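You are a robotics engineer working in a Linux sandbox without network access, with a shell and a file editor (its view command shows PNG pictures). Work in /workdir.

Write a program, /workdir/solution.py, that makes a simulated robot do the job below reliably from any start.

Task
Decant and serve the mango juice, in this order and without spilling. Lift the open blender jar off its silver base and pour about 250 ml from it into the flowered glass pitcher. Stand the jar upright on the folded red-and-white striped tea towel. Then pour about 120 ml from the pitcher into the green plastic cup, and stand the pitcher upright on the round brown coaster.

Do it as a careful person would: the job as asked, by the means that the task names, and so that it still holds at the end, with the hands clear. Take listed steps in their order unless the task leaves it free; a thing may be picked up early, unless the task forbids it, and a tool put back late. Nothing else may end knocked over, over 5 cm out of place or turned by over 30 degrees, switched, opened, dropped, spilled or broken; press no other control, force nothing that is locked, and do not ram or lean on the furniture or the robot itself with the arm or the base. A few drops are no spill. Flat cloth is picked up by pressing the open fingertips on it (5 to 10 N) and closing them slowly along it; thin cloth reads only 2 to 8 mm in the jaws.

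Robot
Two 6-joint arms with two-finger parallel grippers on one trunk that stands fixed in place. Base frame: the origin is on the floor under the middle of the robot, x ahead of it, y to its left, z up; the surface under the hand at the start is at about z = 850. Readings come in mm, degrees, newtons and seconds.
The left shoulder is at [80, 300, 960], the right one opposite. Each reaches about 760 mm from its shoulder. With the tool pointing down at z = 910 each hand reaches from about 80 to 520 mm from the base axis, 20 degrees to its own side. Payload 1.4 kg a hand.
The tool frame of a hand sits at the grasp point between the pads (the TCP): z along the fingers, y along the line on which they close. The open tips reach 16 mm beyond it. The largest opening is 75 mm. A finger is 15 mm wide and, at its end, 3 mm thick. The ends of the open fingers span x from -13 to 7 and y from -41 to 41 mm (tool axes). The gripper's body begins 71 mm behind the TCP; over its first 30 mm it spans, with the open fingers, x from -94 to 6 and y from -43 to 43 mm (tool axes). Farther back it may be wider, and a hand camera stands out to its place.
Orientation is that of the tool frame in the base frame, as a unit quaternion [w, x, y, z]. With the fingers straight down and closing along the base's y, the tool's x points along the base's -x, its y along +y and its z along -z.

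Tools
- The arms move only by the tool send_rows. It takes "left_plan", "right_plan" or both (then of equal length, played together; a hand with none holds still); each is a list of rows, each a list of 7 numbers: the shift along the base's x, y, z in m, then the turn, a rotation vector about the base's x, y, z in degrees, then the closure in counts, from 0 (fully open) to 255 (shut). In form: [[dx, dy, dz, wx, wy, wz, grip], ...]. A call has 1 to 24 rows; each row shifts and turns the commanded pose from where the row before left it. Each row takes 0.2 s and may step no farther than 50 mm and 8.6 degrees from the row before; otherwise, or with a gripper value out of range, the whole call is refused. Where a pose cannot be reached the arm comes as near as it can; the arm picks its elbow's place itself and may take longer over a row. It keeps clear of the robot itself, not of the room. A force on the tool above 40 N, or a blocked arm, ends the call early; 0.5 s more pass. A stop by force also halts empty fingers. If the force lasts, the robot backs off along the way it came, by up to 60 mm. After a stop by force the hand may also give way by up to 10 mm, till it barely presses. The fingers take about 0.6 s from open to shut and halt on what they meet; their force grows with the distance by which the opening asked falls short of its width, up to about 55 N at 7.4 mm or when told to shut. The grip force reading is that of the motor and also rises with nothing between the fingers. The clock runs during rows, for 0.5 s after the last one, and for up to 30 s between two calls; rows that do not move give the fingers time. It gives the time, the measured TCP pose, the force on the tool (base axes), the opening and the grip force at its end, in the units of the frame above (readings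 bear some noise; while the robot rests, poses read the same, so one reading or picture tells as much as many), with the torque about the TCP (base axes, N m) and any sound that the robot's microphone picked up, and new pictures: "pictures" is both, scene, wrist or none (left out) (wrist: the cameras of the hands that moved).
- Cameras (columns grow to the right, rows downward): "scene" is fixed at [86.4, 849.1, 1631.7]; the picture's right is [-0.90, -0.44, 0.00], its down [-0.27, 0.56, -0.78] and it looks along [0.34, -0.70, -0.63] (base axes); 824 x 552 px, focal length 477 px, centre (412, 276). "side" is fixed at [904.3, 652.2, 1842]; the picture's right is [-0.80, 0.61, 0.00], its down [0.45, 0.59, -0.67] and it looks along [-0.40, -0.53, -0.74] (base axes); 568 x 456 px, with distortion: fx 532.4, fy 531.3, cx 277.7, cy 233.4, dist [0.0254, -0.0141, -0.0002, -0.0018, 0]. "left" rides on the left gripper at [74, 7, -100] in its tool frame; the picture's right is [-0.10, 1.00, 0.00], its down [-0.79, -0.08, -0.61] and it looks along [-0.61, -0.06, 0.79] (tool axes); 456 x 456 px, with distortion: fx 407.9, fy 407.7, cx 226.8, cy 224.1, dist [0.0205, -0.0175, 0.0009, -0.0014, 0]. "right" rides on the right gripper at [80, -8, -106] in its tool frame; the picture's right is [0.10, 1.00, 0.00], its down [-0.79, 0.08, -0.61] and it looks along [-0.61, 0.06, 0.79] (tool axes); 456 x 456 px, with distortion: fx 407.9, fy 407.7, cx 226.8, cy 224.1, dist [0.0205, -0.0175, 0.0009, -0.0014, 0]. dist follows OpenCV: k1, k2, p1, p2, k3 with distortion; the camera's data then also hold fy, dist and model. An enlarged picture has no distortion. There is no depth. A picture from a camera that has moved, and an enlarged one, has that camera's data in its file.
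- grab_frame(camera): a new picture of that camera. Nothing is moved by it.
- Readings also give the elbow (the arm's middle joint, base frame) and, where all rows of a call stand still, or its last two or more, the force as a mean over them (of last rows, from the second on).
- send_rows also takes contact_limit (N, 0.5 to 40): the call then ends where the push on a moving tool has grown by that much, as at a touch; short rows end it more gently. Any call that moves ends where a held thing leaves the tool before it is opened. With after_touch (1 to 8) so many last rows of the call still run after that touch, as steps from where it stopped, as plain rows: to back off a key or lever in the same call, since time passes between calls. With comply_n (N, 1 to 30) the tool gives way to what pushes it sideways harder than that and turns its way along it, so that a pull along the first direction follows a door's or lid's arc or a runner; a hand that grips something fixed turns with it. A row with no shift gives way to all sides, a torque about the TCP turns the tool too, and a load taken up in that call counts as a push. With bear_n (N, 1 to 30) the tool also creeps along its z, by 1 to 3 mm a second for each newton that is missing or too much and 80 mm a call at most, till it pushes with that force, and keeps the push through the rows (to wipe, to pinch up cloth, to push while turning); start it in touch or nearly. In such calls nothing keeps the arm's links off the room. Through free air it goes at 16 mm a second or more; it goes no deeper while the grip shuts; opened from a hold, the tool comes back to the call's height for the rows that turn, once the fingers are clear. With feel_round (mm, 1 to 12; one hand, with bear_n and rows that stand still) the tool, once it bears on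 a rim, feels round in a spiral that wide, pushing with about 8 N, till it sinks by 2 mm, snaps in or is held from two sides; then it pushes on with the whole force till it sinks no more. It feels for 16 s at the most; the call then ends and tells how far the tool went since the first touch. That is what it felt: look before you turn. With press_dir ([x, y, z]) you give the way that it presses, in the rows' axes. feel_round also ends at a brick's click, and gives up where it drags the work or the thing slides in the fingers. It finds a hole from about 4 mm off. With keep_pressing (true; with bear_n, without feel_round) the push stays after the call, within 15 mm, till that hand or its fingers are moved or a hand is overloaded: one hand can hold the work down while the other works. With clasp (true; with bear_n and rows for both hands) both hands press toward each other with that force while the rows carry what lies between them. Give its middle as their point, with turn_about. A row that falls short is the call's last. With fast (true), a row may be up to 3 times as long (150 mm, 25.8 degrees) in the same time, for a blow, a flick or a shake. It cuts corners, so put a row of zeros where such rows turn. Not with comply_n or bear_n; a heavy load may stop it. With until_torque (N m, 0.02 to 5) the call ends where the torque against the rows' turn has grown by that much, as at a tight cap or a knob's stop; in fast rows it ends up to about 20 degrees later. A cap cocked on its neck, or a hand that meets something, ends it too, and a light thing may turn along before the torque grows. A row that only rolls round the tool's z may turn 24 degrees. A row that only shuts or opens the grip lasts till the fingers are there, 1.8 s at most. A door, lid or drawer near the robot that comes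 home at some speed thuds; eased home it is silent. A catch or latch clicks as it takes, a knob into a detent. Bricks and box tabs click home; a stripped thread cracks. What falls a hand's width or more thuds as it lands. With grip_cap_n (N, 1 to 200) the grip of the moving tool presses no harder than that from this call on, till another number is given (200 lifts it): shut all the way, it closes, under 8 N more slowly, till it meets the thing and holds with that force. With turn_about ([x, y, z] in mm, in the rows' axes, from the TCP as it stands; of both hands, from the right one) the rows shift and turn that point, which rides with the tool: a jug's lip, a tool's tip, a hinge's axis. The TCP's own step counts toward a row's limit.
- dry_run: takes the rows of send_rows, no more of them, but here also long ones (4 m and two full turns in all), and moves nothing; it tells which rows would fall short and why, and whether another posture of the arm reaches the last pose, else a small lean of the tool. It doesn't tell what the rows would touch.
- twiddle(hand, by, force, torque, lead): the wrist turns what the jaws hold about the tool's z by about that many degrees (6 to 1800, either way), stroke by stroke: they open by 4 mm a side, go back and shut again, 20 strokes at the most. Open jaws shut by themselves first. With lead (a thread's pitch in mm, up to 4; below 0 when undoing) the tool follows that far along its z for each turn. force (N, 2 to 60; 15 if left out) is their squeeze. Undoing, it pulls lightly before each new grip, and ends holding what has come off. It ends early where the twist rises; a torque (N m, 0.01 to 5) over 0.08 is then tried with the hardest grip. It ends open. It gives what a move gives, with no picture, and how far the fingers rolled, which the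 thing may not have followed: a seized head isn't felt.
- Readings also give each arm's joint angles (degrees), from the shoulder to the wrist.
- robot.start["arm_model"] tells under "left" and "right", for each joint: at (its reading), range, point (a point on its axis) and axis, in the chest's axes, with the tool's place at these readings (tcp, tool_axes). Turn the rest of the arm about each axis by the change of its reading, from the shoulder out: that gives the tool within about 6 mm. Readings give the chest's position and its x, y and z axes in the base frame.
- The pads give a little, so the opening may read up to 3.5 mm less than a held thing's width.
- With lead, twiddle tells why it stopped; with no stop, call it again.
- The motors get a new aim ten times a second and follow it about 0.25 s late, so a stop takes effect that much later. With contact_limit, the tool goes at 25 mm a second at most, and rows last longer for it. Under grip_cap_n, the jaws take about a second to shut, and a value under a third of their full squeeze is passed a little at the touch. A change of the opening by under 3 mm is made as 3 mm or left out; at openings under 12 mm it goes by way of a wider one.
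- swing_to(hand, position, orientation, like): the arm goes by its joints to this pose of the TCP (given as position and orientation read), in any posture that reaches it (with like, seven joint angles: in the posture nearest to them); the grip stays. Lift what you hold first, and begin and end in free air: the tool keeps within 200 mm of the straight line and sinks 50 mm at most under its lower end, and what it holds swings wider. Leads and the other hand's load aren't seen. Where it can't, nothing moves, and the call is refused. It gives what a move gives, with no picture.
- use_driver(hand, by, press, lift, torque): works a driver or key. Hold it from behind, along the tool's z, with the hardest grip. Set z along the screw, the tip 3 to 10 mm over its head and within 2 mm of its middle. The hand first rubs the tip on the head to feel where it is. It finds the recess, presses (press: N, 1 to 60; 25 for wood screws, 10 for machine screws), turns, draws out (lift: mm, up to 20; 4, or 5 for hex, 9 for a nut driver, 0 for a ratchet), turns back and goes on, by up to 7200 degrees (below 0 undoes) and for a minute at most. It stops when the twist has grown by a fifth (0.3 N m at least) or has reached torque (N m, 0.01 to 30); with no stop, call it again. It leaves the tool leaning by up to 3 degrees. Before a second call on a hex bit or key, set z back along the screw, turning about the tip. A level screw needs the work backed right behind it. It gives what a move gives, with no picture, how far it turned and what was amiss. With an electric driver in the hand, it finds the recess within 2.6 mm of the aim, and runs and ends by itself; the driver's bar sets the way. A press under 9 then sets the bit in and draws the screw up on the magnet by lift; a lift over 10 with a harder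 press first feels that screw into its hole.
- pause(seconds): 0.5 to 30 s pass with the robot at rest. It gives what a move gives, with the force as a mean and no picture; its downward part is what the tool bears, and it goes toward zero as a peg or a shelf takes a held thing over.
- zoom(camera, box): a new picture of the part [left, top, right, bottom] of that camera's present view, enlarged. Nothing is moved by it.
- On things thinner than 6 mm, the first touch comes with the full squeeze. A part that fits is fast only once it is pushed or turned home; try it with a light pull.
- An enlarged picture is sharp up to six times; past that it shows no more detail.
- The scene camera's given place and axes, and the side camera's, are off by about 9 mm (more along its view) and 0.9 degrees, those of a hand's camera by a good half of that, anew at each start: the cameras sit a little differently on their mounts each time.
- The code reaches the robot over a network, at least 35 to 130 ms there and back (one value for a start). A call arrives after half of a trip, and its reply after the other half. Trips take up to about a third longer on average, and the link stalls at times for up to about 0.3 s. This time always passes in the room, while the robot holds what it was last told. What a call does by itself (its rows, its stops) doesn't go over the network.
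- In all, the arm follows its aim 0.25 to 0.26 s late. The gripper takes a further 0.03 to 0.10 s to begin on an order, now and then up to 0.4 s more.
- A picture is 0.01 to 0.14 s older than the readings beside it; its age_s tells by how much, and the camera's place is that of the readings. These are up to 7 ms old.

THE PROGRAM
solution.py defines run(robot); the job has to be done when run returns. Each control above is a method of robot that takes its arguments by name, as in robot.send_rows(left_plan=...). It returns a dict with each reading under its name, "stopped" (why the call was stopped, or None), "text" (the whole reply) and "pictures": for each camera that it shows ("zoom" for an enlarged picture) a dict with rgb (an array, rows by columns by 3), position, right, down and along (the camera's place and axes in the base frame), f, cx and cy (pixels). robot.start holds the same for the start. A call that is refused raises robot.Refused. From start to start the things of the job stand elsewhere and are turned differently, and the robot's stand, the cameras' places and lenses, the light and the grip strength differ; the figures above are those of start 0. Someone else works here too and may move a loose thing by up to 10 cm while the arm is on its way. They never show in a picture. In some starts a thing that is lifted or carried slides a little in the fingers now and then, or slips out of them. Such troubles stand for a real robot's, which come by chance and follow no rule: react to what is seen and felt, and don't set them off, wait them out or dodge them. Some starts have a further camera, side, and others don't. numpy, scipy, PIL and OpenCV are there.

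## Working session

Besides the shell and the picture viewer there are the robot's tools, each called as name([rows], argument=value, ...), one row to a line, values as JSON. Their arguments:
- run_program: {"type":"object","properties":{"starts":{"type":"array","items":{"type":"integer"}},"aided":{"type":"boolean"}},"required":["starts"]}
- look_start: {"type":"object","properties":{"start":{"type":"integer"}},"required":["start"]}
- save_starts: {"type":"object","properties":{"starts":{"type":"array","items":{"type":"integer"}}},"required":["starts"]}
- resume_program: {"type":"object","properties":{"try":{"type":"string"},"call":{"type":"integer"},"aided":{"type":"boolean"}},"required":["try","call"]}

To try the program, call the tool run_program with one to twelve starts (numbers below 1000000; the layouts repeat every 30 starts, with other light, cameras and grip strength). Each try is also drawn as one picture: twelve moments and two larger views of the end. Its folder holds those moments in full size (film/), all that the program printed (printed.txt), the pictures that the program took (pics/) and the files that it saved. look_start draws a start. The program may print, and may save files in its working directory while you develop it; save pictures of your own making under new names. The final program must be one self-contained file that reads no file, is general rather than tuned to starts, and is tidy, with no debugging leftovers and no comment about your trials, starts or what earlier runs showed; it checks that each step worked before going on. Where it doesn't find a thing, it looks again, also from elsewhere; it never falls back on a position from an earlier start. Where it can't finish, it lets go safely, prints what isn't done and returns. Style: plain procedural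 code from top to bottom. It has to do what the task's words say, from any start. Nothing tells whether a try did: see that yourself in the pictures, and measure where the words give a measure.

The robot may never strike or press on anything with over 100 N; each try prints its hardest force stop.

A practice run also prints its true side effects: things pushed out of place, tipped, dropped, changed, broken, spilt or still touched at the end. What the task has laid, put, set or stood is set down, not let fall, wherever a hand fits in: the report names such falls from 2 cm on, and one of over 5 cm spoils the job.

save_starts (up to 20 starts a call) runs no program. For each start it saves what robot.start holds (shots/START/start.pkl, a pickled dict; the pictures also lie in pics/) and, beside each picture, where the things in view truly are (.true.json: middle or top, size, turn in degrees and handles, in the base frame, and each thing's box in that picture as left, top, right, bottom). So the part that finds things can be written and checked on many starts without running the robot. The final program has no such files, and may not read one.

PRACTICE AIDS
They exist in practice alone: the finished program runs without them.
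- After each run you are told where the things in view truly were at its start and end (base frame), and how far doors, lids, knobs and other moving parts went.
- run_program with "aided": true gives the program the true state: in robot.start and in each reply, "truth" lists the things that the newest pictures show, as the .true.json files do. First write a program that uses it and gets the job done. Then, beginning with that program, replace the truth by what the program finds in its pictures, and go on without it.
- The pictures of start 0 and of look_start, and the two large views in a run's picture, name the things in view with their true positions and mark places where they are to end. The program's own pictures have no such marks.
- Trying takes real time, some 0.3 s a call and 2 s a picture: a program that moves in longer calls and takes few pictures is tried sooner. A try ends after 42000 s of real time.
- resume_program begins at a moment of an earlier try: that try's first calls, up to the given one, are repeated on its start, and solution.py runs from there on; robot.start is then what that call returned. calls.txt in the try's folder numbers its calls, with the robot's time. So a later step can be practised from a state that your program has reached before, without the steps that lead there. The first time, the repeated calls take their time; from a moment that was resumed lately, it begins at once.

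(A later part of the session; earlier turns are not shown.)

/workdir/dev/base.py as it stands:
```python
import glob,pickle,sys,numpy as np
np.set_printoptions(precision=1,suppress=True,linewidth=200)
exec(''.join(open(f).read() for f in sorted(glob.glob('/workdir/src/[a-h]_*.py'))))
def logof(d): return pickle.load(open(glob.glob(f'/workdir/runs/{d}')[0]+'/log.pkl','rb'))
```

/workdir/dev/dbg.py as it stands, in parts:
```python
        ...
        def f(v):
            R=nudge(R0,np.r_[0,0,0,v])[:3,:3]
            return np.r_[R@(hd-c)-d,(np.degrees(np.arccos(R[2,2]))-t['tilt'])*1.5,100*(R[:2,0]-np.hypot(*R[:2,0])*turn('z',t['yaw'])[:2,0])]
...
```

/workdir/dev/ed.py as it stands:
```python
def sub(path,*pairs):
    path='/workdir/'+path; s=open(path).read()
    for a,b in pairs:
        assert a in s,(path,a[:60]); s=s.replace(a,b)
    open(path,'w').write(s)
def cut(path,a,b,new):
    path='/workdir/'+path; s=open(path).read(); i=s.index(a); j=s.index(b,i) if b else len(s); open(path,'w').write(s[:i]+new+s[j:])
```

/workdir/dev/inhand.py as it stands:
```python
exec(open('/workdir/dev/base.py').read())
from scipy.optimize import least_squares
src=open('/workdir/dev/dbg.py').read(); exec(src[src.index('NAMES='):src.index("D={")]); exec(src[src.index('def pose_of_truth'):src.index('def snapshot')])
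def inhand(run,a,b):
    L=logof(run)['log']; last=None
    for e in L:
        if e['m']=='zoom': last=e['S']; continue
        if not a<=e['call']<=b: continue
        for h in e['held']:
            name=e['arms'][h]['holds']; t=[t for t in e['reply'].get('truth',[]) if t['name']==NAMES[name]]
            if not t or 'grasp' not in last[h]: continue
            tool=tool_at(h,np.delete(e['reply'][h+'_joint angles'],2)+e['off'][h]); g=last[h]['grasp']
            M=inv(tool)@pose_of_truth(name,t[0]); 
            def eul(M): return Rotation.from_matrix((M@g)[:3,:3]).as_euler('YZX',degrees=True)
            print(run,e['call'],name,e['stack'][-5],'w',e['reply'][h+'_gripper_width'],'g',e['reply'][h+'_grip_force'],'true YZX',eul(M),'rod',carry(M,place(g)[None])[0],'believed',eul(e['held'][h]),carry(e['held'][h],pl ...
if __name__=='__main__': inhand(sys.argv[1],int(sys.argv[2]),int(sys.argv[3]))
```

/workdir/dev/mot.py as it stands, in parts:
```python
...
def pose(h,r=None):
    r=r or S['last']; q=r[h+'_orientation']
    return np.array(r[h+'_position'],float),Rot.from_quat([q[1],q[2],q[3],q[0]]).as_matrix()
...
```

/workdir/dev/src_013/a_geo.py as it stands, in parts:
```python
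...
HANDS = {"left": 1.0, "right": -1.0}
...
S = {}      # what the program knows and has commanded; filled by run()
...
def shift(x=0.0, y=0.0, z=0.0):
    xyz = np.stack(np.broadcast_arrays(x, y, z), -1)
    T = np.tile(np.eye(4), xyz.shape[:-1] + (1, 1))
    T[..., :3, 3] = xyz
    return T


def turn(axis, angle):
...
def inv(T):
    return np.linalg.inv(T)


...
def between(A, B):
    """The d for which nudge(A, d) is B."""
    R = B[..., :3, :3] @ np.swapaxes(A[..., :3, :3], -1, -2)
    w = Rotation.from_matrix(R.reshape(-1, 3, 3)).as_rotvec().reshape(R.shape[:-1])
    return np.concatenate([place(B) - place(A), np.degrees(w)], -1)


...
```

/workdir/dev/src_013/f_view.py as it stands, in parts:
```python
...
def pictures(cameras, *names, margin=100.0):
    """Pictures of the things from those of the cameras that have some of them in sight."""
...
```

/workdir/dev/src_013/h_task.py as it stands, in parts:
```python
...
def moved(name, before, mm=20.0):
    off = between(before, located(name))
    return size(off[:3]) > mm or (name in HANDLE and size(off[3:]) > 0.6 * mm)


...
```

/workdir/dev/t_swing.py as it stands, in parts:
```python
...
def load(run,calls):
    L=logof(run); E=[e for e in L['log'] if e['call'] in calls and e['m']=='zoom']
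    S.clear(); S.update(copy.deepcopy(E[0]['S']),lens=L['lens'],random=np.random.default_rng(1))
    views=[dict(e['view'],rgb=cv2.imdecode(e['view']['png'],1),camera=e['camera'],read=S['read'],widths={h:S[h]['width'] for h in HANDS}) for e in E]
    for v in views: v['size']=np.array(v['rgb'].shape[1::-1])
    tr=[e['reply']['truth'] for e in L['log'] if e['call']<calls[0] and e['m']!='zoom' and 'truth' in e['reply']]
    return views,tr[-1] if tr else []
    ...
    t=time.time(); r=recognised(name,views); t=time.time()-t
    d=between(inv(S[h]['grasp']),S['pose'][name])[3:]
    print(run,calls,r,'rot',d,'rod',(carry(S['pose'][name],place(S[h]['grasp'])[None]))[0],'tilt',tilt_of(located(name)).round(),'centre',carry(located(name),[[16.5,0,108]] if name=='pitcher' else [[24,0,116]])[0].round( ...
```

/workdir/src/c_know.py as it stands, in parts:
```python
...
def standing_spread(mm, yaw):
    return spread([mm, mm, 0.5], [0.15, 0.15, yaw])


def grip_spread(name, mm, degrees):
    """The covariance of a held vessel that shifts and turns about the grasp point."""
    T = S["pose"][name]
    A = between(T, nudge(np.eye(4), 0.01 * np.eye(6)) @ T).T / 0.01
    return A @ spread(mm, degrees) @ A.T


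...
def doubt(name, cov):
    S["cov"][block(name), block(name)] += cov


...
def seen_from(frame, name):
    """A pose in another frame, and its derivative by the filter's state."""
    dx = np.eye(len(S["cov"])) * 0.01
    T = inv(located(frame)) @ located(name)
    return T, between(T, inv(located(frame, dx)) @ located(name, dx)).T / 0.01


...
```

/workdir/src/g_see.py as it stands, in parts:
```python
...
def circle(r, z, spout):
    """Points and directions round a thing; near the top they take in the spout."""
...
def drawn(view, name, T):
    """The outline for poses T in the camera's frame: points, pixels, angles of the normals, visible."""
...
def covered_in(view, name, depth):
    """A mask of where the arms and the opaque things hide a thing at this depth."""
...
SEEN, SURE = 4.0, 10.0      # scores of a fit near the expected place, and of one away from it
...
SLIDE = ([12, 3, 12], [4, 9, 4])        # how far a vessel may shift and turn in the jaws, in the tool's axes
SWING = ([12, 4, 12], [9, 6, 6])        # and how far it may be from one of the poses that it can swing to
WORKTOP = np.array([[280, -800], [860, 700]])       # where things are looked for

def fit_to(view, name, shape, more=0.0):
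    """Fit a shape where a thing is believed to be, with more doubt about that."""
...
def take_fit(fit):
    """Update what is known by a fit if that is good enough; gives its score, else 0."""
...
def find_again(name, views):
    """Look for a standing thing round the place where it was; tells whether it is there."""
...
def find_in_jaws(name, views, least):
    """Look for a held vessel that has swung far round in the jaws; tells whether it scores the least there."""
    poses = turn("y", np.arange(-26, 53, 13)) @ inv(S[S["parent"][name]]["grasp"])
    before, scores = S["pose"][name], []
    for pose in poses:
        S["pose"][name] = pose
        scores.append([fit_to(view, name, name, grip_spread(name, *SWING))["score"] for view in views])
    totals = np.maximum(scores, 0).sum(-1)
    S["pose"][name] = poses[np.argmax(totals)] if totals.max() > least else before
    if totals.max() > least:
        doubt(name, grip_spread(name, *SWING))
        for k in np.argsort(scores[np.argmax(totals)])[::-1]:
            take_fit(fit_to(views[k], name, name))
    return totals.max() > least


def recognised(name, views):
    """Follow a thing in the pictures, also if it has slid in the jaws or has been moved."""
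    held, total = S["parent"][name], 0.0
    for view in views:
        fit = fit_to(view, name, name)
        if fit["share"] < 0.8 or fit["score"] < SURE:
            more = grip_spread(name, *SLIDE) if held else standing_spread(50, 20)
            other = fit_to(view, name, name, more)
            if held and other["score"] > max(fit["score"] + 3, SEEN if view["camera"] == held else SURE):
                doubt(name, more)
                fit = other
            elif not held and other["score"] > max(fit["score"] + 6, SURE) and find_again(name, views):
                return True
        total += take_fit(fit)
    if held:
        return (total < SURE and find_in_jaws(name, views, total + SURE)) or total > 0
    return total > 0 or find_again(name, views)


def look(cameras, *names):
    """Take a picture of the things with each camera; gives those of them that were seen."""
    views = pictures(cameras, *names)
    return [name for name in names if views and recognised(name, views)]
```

```bash
cd /workdir && export OMP_NUM_THREADS=1 && python3 - <<'E'
import sys; sys.path.insert(0,'dev')
from ed import *
sub('src/g_see.py',
('''SWING = ([12, 4, 12], [9, 6, 6])        # and how far it may be from one of the poses that it can swing to
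''','''# Farther, it swings about the jaws' closing line and about the handle; the doubt round each such pose.
SWINGS = np.array([(-26, 0), (-13, 0), (0, 0), (13, 0), (26, 0), (14, 14), (22, 21), (28, 38), (36, 55), (38, 72)])
SWING = ([10, 4, 10], [9, 6, 5])
'''),
('''    poses = turn("y", np.arange(-26, 53, 13)) @ inv(S[S["parent"][name]]["grasp"])
''','''    grasp, (tipped, turned) = S[S["parent"][name]]["grasp"], SWINGS.T
    poses = (shift(8 + 0.1 * turned, 0, 0.3 * turned) @ turn("y", tipped)
             @ turn("x", turned * np.sign(grasp[1, 2])) @ inv(grasp))
'''))
s=open('dev/t_swing.py').read()
s=s.replace("d=between(inv(S[h]['grasp']),S['pose'][name])[3:]","d=Rotation.from_matrix((S['pose'][name]@S[h]['grasp'])[:3,:3]).as_euler('YZX',degrees=True)")
s=s.replace("[round(fit_to(v,name,name)['score']) for v in views]","[(v['camera'][:2],round(f['score']),round(float(f['share']),2)) for v in views for f in [fit_to(v,name,name)]]")
open('dev/t_swing.py','w').write(s)
E
python3 dev/t_swing.py; python3 dev/inhand.py 013_start0 290 335 | cut -c1-200; python3 dev/inhand.py 013_start10 256 270 | cut -c1-200
```

```text
013_start0 [294] False rot [ 0.5 -3.8 -0.2] rod [ 0.5 -2.3  0.9] tilt 3.0 centre [ 529.   86. 1100.] [(40, [583.0, 90.0, 1052.0])] [('ri', -13, 0.23)] 1.0s
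013_start0 [294, 295] True rot [38.4 -0.8 66.1] rod [ 15.3 -10.5  -6.7] tilt 41.0 centre [ 582.   82. 1051.] [(40, [583.0, 90.0, 1052.0])] [('ri', -3, 0.54), ('sc', 22, 0.68)] 2.5s
013_start0 [294, 295, 296] True rot [38.5 -1.1 66.6] rod [13.8 -6.2 -6. ] tilt 41.0 centre [ 580.   86. 1052.] [(40, [583.0, 90.0, 1052.0])] [('ri', -3, 0.58), ('sc', 18, 0.66), ('si', 10, 0.72)] 3.9s
013_start0 [311, 312, 313] False rot [ 0.5 -3.8 -0.2] rod [ 0.5 -2.3  0.9] tilt 1.0 centre [ 476. -323. 1112.] [(40, [494.0, -377.0, 1064.0])] [('ri', -16, 0.38), ('le', -13, 0.37), ('sc', -28, 0.2)] 4.9s
013_start0 [327, 328, 329] True rot [29.  -1.2 36. ] rod [ 6.2 -5.4  3.4] tilt 67.0 centre [ 487. -368. 1083.] [(68, [486.0, -370.0, 1076.0])] [('ri', 10, 0.64), ('le', 2, 0.59), ('sc', -7, 0.37)] 5.1s
013_start0 [327, 328, 329, 330] True rot [28.5 -1.6 36. ] rod [ 7.1 -5.7  0. ] tilt 68.0 centre [ 482. -367. 1081.] [(68, [486.0, -370.0, 1076.0])] [('ri', 7, 0.64), ('le', 1, 0.58), ('sc', -5, 0.39), ('si', 24, 0.7)] 7.5s
013_start10 [260] True rot [-2.2 -2.5 -0.4] rod [-1.1  9.2 13.5] tilt 3.0 centre [ 456.   12. 1001.] [(16, [465.0, 5.0, 976.0])] [('le', 5, 0.7)] 0.9s
013_start10 [260, 261] True rot [-2.2 -2.5 -0.4] rod [-1.1  9.2 13.5] tilt 3.0 centre [ 456.   12. 1001.] [(16, [465.0, 5.0, 976.0])] [('le', 5, 0.7), ('sc', -35, 0.16)] 2.6s
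013_start10 [260, 261, 262] True rot [ 15.5   3.7 -17.2] rod [9.8 8.  6.1] tilt 16.0 centre [461.  11. 976.] [(16, [465.0, 5.0, 976.0])] [('le', 11, 0.77), ('sc', -3, 0.53), ('si', 13, 0.71)] 4.1s
013_start10 [266] False rot [-0.1 -3.1  0.4] rod [ 0.7  3.7 -1.3] tilt 9.0 centre [ 443.   27. 1110.] [(40, [514.0, -13.0, 1047.0])] [('le', -4, 0.45)] 1.2s
013_start10 [266, 267] False rot [-0.1 -3.1  0.4] rod [ 0.7  3.7 -1.3] tilt 9.0 centre [ 443.   27. 1110.] [(40, [514.0, -13.0, 1047.0])] [('le', -4, 0.56), ('sc', -26, 0.23)] 2.9s
013_start10 [266, 267, 268] True rot [ 33.4  -4.1 -78.4] rod [17.5  1.   9.3] tilt 40.0 centre [ 502.  -16. 1042.] [(40, [514.0, -13.0, 1047.0])] [('le', 1, 0.69), ('sc', -10, 0.47), ('si', 18, 0.77)] 5.0s
013_start12 [106] False rot [-0.4  4.7 -1.9] rod [ 2.6  3.7 -3.2] tilt 4.0 centre [ 721.  176. 1138.] [(13, [721.0, 174.0, 1137.0])] [('le', -4, 0.49)] 1.6s
013_start12 [106, 107] True rot [-14.6   3.7   1.7] rod [-0.3  3.6  2.5] tilt 13.0 centre [ 722.  177. 1140.] [(13, [721.0, 174.0, 1137.0])] [('le', 5, 0.81), ('sc', 38, 0.77)] 0.5s
013_start0 293 pitcher grip_and_lift w 13.7 g 55.4 true YZX [37.8 -1.  66.2] rod [14.3 -6.6 -1.5] believed [ 0.5 -3.8 -0.2] [ 0.5 -2.3  0.9] tilt 40
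013_start0 297 pitcher approach w 13.7 g 54.8 true YZX [36.5 -2.9 66.4] rod [11.4 -6.1 -3.9] believed [ 0.5 -3.8 -0.2] [ 0.5 -2.3  0.9] tilt 35
013_start0 299 pitcher approach w 13.7 g 54.8 true YZX [40.5 -1.3 70.6] rod [11.9 -7.5 -4.1] believed [ 0.5 -3.8 -0.2] [ 0.5 -2.3  0.9] tilt 40
013_start0 300 pitcher move_to_look w 13.7 g 54.8 true YZX [40.3 -0.8 70.4] rod [13.2 -7.4 -3.9] believed [ 0.5 -3.8 -0.2] [ 0.5 -2.3  0.9] tilt 40
013_start0 301 pitcher move_to_look w 13.7 g 54.6 true YZX [40.3 -0.8 70.4] rod [13.2 -7.4 -3.9] believed [ 0.5 -3.8 -0.2] [ 0.5 -2.3  0.9] tilt 40
013_start0 306 pitcher travel w 13.7 g 55.0 true YZX [40.5 -2.  70.4] rod [12.6 -7.  -4. ] believed [ 0.5 -3.8 -0.2] [ 0.5 -2.3  0.9] tilt 40
013_start0 307 pitcher travel w 13.7 g 55.2 true YZX [40.4 -1.4 70.3] rod [12.9 -7.3 -4.2] believed [ 0.5 -3.8 -0.2] [ 0.5 -2.3  0.9] tilt 40
013_start0 308 pitcher approach w 13.7 g 54.5 true YZX [40.4 -2.3 70.5] rod [12.4 -6.3 -3.6] believed [ 0.5 -3.8 -0.2] [ 0.5 -2.3  0.9] tilt 40
013_start0 309 pitcher move_to_look w 13.7 g 54.8 true YZX [40.3 -2.1 70.7] rod [12.6 -6.2 -3.9] believed [ 0.5 -3.8 -0.2] [ 0.5 -2.3  0.9] tilt 40
013_start0 310 pitcher move_to_look w 13.7 g 55.0 true YZX [40.5 -1.2 70.6] rod [12.9 -6.2 -4.3] believed [ 0.5 -3.8 -0.2] [ 0.5 -2.3  0.9] tilt 40
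013_start0 315 pitcher tilt_to w 13.7 g 55.3 true YZX [40.  -1.1 63.3] rod [10.6 -3.2 -2.3] believed [ 0.5 -3.8 -0.2] [ 0.5 -2.3  0.8] tilt 53
013_start0 316 pitcher pour w 13.7 g 55.1 true YZX [39.6 -0.7 61.8] rod [11.9 -2.9 -2.5] believed [ 0.5 -3.8 -0.2] [ 0.5 -2.3  0.8] tilt 54
013_start0 317 pitcher pour w 13.7 g 55.5 true YZX [40.1 -0.5 60.5] rod [10.7 -4.1 -1.8] believed [ 0.5 -3.8 -0.2] [ 0.5 -2.3  0.8] tilt 55
013_start0 318 pitcher pour w 13.7 g 55.2 true YZX [40.  -0.5 60.5] rod [10.7 -3.2 -1.9] believed [ 0.5 -3.8 -0.2] [ 0.5 -2.3  0.8] tilt 55
013_start0 323 pitcher tilt_to w 13.7 g 54.9 true YZX [28.8 -1.3 33.5] rod [11.7 -2.5  5.9] believed [ 0.5 -3.8 -0.2] [ 0.5 -2.3  0.8] tilt 69
013_start0 324 pitcher pour w 13.7 g 55.0 true YZX [28.4 -1.9 33.4] rod [11.2 -2.3  5.7] believed [ 0.5 -3.8 -0.2] [ 0.5 -2.3  0.8] tilt 69
013_start0 325 pitcher pour w 13.7 g 54.8 true YZX [28.7 -1.6 33.5] rod [11.5 -2.1  5.4] believed [ 0.5 -3.8 -0.2] [ 0.5 -2.3  0.8] tilt 68
013_start0 326 pitcher pour w 13.7 g 55.0 true YZX [27.3 -2.4 33.3] rod [12.1 -1.   5.5] believed [ 0.5 -3.8 -0.2] [ 0.5 -2.3  0.8] tilt 68
013_start0 331 pitcher tilt_to w 13.7 g 55.4 true YZX [19.7 -1.8 18.2] rod [10.9 -1.2 10. ] believed [ 0.5 -3.8 -0.2] [ 0.5 -2.3  0.8] tilt 78
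013_start0 332 pitcher tilt_to w 13.7 g 54.5 true YZX [19.4 -1.9 17.8] rod [10.6 -1.4  9.8] believed [ 0.5 -3.8 -0.2] [ 0.5 -2.3  0.8] tilt 86
013_start0 333 pitcher serve w 13.7 g 55.0 true YZX [19.5 -2.  17.6] rod [11.3 -1.4 10.1] believed [ 0.5 -3.8 -0.2] [ 0.5 -2.3  0.8] tilt 86
013_start0 334 pitcher tilt_to w 13.7 g 54.7 true YZX [21.7 -1.4 18.1] rod [12.   1.3  8.8] believed [ 0.5 -3.8 -0.2] [ 0.5 -2.3  0.8] tilt 64
013_start0 335 pitcher serve w 13.7 g 54.7 true YZX [21.5 -1.6 18.1] rod [11.9  1.1  8.6] believed [ 0.5 -3.8 -0.2] [ 0.5 -2.3  0.8] tilt 64
013_start10 256 pitcher grip_and_lift w 17.6 g 52.6 true YZX [ 1.3 -3.8 -0.7] rod [3.9 9.6 6.4] believed [-0.1 -3.1  0.4] [ 0.7  3.7 -1.3] tilt 2
013_start10 257 pitcher grip_and_lift w 17.6 g 52.0 true YZX [ 2.1 -3.6 -0.2] rod [4.2 9.8 4.9] believed [-0.1 -3.1  0.4] [ 0.7  3.7 -1.3] tilt 3
013_start10 258 pitcher grip_and_lift w 17.6 g 52.0 true YZX [ 4.7 -2.7  0.3] rod [ 6.1 10.4  4.6] believed [-0.1 -3.1  0.4] [ 0.7  3.7 -1.3] tilt 5
013_start10 259 pitcher grip_and_lift w 18.2 g 52.1 true YZX [ 15.9   1.9 -15.9] rod [14.5 12.7 14. ] believed [-0.1 -3.1  0.4] [ 0.7  3.7 -1.3] tilt 16
013_start10 265 pitcher grip_and_lift w 13.6 g 52.1 true YZX [ 33.8  -4.  -78.7] rod [10.9 13.   8.7] believed [-0.1 -3.1  0.4] [ 0.7  3.7 -1.3] tilt 40
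013_start10 269 pitcher travel w 13.6 g 52.0 true YZX [ 33.9  -4.9 -80.1] rod [ 7.2 13.4  9.9] believed [-0.1 -3.1  0.4] [ 0.7  3.7 -1.3] tilt 40
013_start10 270 pitcher tilt_to w 13.6 g 52.2 true YZX [ 36.   -6.5 -74.9] rod [15.5 11.6  8.4] believed [-0.1 -3.1  0.4] [ 0.7  3.7 -1.3] tilt 49
```

```bash
cd /workdir && export OMP_NUM_THREADS=1 && python3 - <<'E'
import sys; sys.path.insert(0,'dev')
from ed import *
cut('src/g_see.py','def recognised(','def look(','''def recognised(name, views):
    """Follow a thing in the pictures, also if it has slid in the jaws or has been moved."""
    held, scores = S["parent"][name], []
    for view in views:
        fit = fit_to(view, name, name)
        if fit["share"] < 0.8 or fit["score"] < SURE:
            more = grip_spread(name, *SLIDE) if held else standing_spread(50, 20)
            other = fit_to(view, name, name, more)
            if held and other["score"] > max(fit["score"] + 3, SEEN if view["camera"] == held else SURE):
                doubt(name, more)
                fit = other
            elif not held and other["score"] > max(fit["score"] + 6, SURE) and find_again(name, views):
                return True
        scores.append(max(fit["score"], -SURE) if held else fit["score"])
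        take_fit(fit)
    if held:
        return sum(scores) > SURE or find_in_jaws(name, views, max(sum(scores), 0) + SURE) or sum(scores) > SEEN
    return max(scores) > SEEN or find_again(name, views)


''')
sub('src/g_see.py',('''    """Take a picture of the things with each camera; gives those of them that were seen."""
    views = pictures(cameras, *names)
    return [name for name in names if views and recognised(name, views)]''',
'''    """Take a picture of the things with each camera; gives those of them that were not seen."""
    views = pictures(cameras, *names)
    return [name for name in names if not (views and recognised(name, views))]'''),
('def look(cameras','def look(cameras'))
E
python3 dev/t_swing.py
```

```text
013_start0 [294] False rot [ 0.5 -3.8 -0.2] rod [ 0.5 -2.3  0.9] tilt 3.0 centre [ 529.   86. 1100.] [(40, [583.0, 90.0, 1052.0])] [('ri', -13, 0.23)] 0.9s
013_start0 [294, 295] True rot [38.4 -0.8 66.1] rod [ 15.3 -10.5  -6.7] tilt 41.0 centre [ 582.   82. 1051.] [(40, [583.0, 90.0, 1052.0])] [('ri', -3, 0.54), ('sc', 22, 0.68)] 2.5s
013_start0 [294, 295, 296] True rot [38.5 -1.1 66.6] rod [13.8 -6.2 -6. ] tilt 41.0 centre [ 580.   86. 1052.] [(40, [583.0, 90.0, 1052.0])] [('ri', -3, 0.58), ('sc', 18, 0.66), ('si', 10, 0.72)] 3.9s
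013_start0 [311, 312, 313] False rot [ 0.5 -3.8 -0.2] rod [ 0.5 -2.3  0.9] tilt 1.0 centre [ 476. -323. 1112.] [(40, [494.0, -377.0, 1064.0])] [('ri', -16, 0.38), ('le', -13, 0.37), ('sc', -28, 0.2)] 5.0s
013_start0 [327, 328, 329] True rot [29.  -1.2 36. ] rod [ 6.2 -5.4  3.4] tilt 67.0 centre [ 487. -368. 1083.] [(68, [486.0, -370.0, 1076.0])] [('ri', 10, 0.64), ('le', 2, 0.59), ('sc', -7, 0.37)] 4.8s
013_start0 [327, 328, 329, 330] True rot [28.5 -1.6 36. ] rod [ 7.1 -5.7  0. ] tilt 68.0 centre [ 482. -367. 1081.] [(68, [486.0, -370.0, 1076.0])] [('ri', 7, 0.64), ('le', 1, 0.58), ('sc', -5, 0.39), ('si', 24, 0.7)] 7.0s
013_start10 [260] True rot [-2.2 -2.5 -0.4] rod [-1.1  9.2 13.5] tilt 3.0 centre [ 456.   12. 1001.] [(16, [465.0, 5.0, 976.0])] [('le', 5, 0.7)] 0.9s
013_start10 [260, 261] True rot [ 15.3   3.7 -16.1] rod [9.3 7.7 7.3] tilt 16.0 centre [460.  10. 979.] [(16, [465.0, 5.0, 976.0])] [('le', 13, 0.85), ('sc', -3, 0.51)] 2.4s
013_start10 [260, 261, 262] True rot [ 15.5   3.7 -17.2] rod [9.8 8.  6.1] tilt 16.0 centre [461.  11. 976.] [(16, [465.0, 5.0, 976.0])] [('le', 11, 0.77), ('sc', -3, 0.53), ('si', 13, 0.71)] 3.8s
013_start10 [266] False rot [-0.1 -3.1  0.4] rod [ 0.7  3.7 -1.3] tilt 9.0 centre [ 443.   27. 1110.] [(40, [514.0, -13.0, 1047.0])] [('le', -4, 0.45)] 1.2s
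013_start10 [266, 267] False rot [-0.1 -3.1  0.4] rod [ 0.7  3.7 -1.3] tilt 9.0 centre [ 443.   27. 1110.] [(40, [514.0, -13.0, 1047.0])] [('le', -4, 0.56), ('sc', -26, 0.23)] 2.9s
013_start10 [266, 267, 268] True rot [ 33.4  -4.1 -78.4] rod [17.5  1.   9.3] tilt 40.0 centre [ 502.  -16. 1042.] [(40, [514.0, -13.0, 1047.0])] [('le', 1, 0.69), ('sc', -10, 0.47), ('si', 18, 0.77)] 4.8s
013_start12 [106] False rot [-0.4  4.7 -1.9] rod [ 2.6  3.7 -3.2] tilt 4.0 centre [ 721.  176. 1138.] [(13, [721.0, 174.0, 1137.0])] [('le', -4, 0.49)] 1.5s
013_start12 [106, 107] True rot [-14.6   3.7   1.7] rod [-0.3  3.6  2.5] tilt 13.0 centre [ 722.  177. 1140.] [(13, [721.0, 174.0, 1137.0])] [('le', 5, 0.81), ('sc', 38, 0.77)] 0.5s
```

```bash
cd /workdir && export OMP_NUM_THREADS=1 && python3 - <<'E'
import sys; sys.path.insert(0,'dev')
from ed import *
sub('src/g_see.py',('''gives those of them that were not seen."""
    views = pictures(cameras, *names)
    return [name for name in names if not (views and recognised(name, views))]''','''gives those of them that were seen."""
    views = pictures(cameras, *names)
    return [name for name in names if views and recognised(name, views)]'''))
E
cat > dev/t_sw2.py <<'E'
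__name__='x'
exec(open('/workdir/dev/t_swing.py').read())
tiles=[]
for run,calls in (('013_start10',[260,261,262]),('013_start10',[266,267,268]),('013_start0',[311,312,313])):
    views,tr=load(run,calls); h=[h for h in HANDS if S[h]['holds']][0]; name=S[h]['holds']
    recognised(name,views)
    for v in views:
        T=seen_from(v['camera']+' camera',name)[0]; _,px,_,seen=drawn(v,name,T); im=v['rgb'][...,::-1].copy()
        cov=covered_in(v,name,T[2,3]); im[cov]=im[cov]*0.6
        for p in px[seen]: cv2.circle(im,tuple(p.astype(int).tolist()),1,(0,0,255),-1)
        t=np.zeros((450,450,3),np.uint8); s=450/max(im.shape[:2]); im=cv2.resize(im,None,fx=s,fy=s,interpolation=cv2.INTER_AREA); t[:im.shape[0],:im.shape[1]]=im[:450,:450]; tiles.append(t)
cv2.imwrite('/workdir/v/m.jpg',np.vstack([np.hstack(tiles[i:i+3]) for i in (0,3,6)]))
E
python3 dev/t_sw2.py
```

```text
(no output)
```

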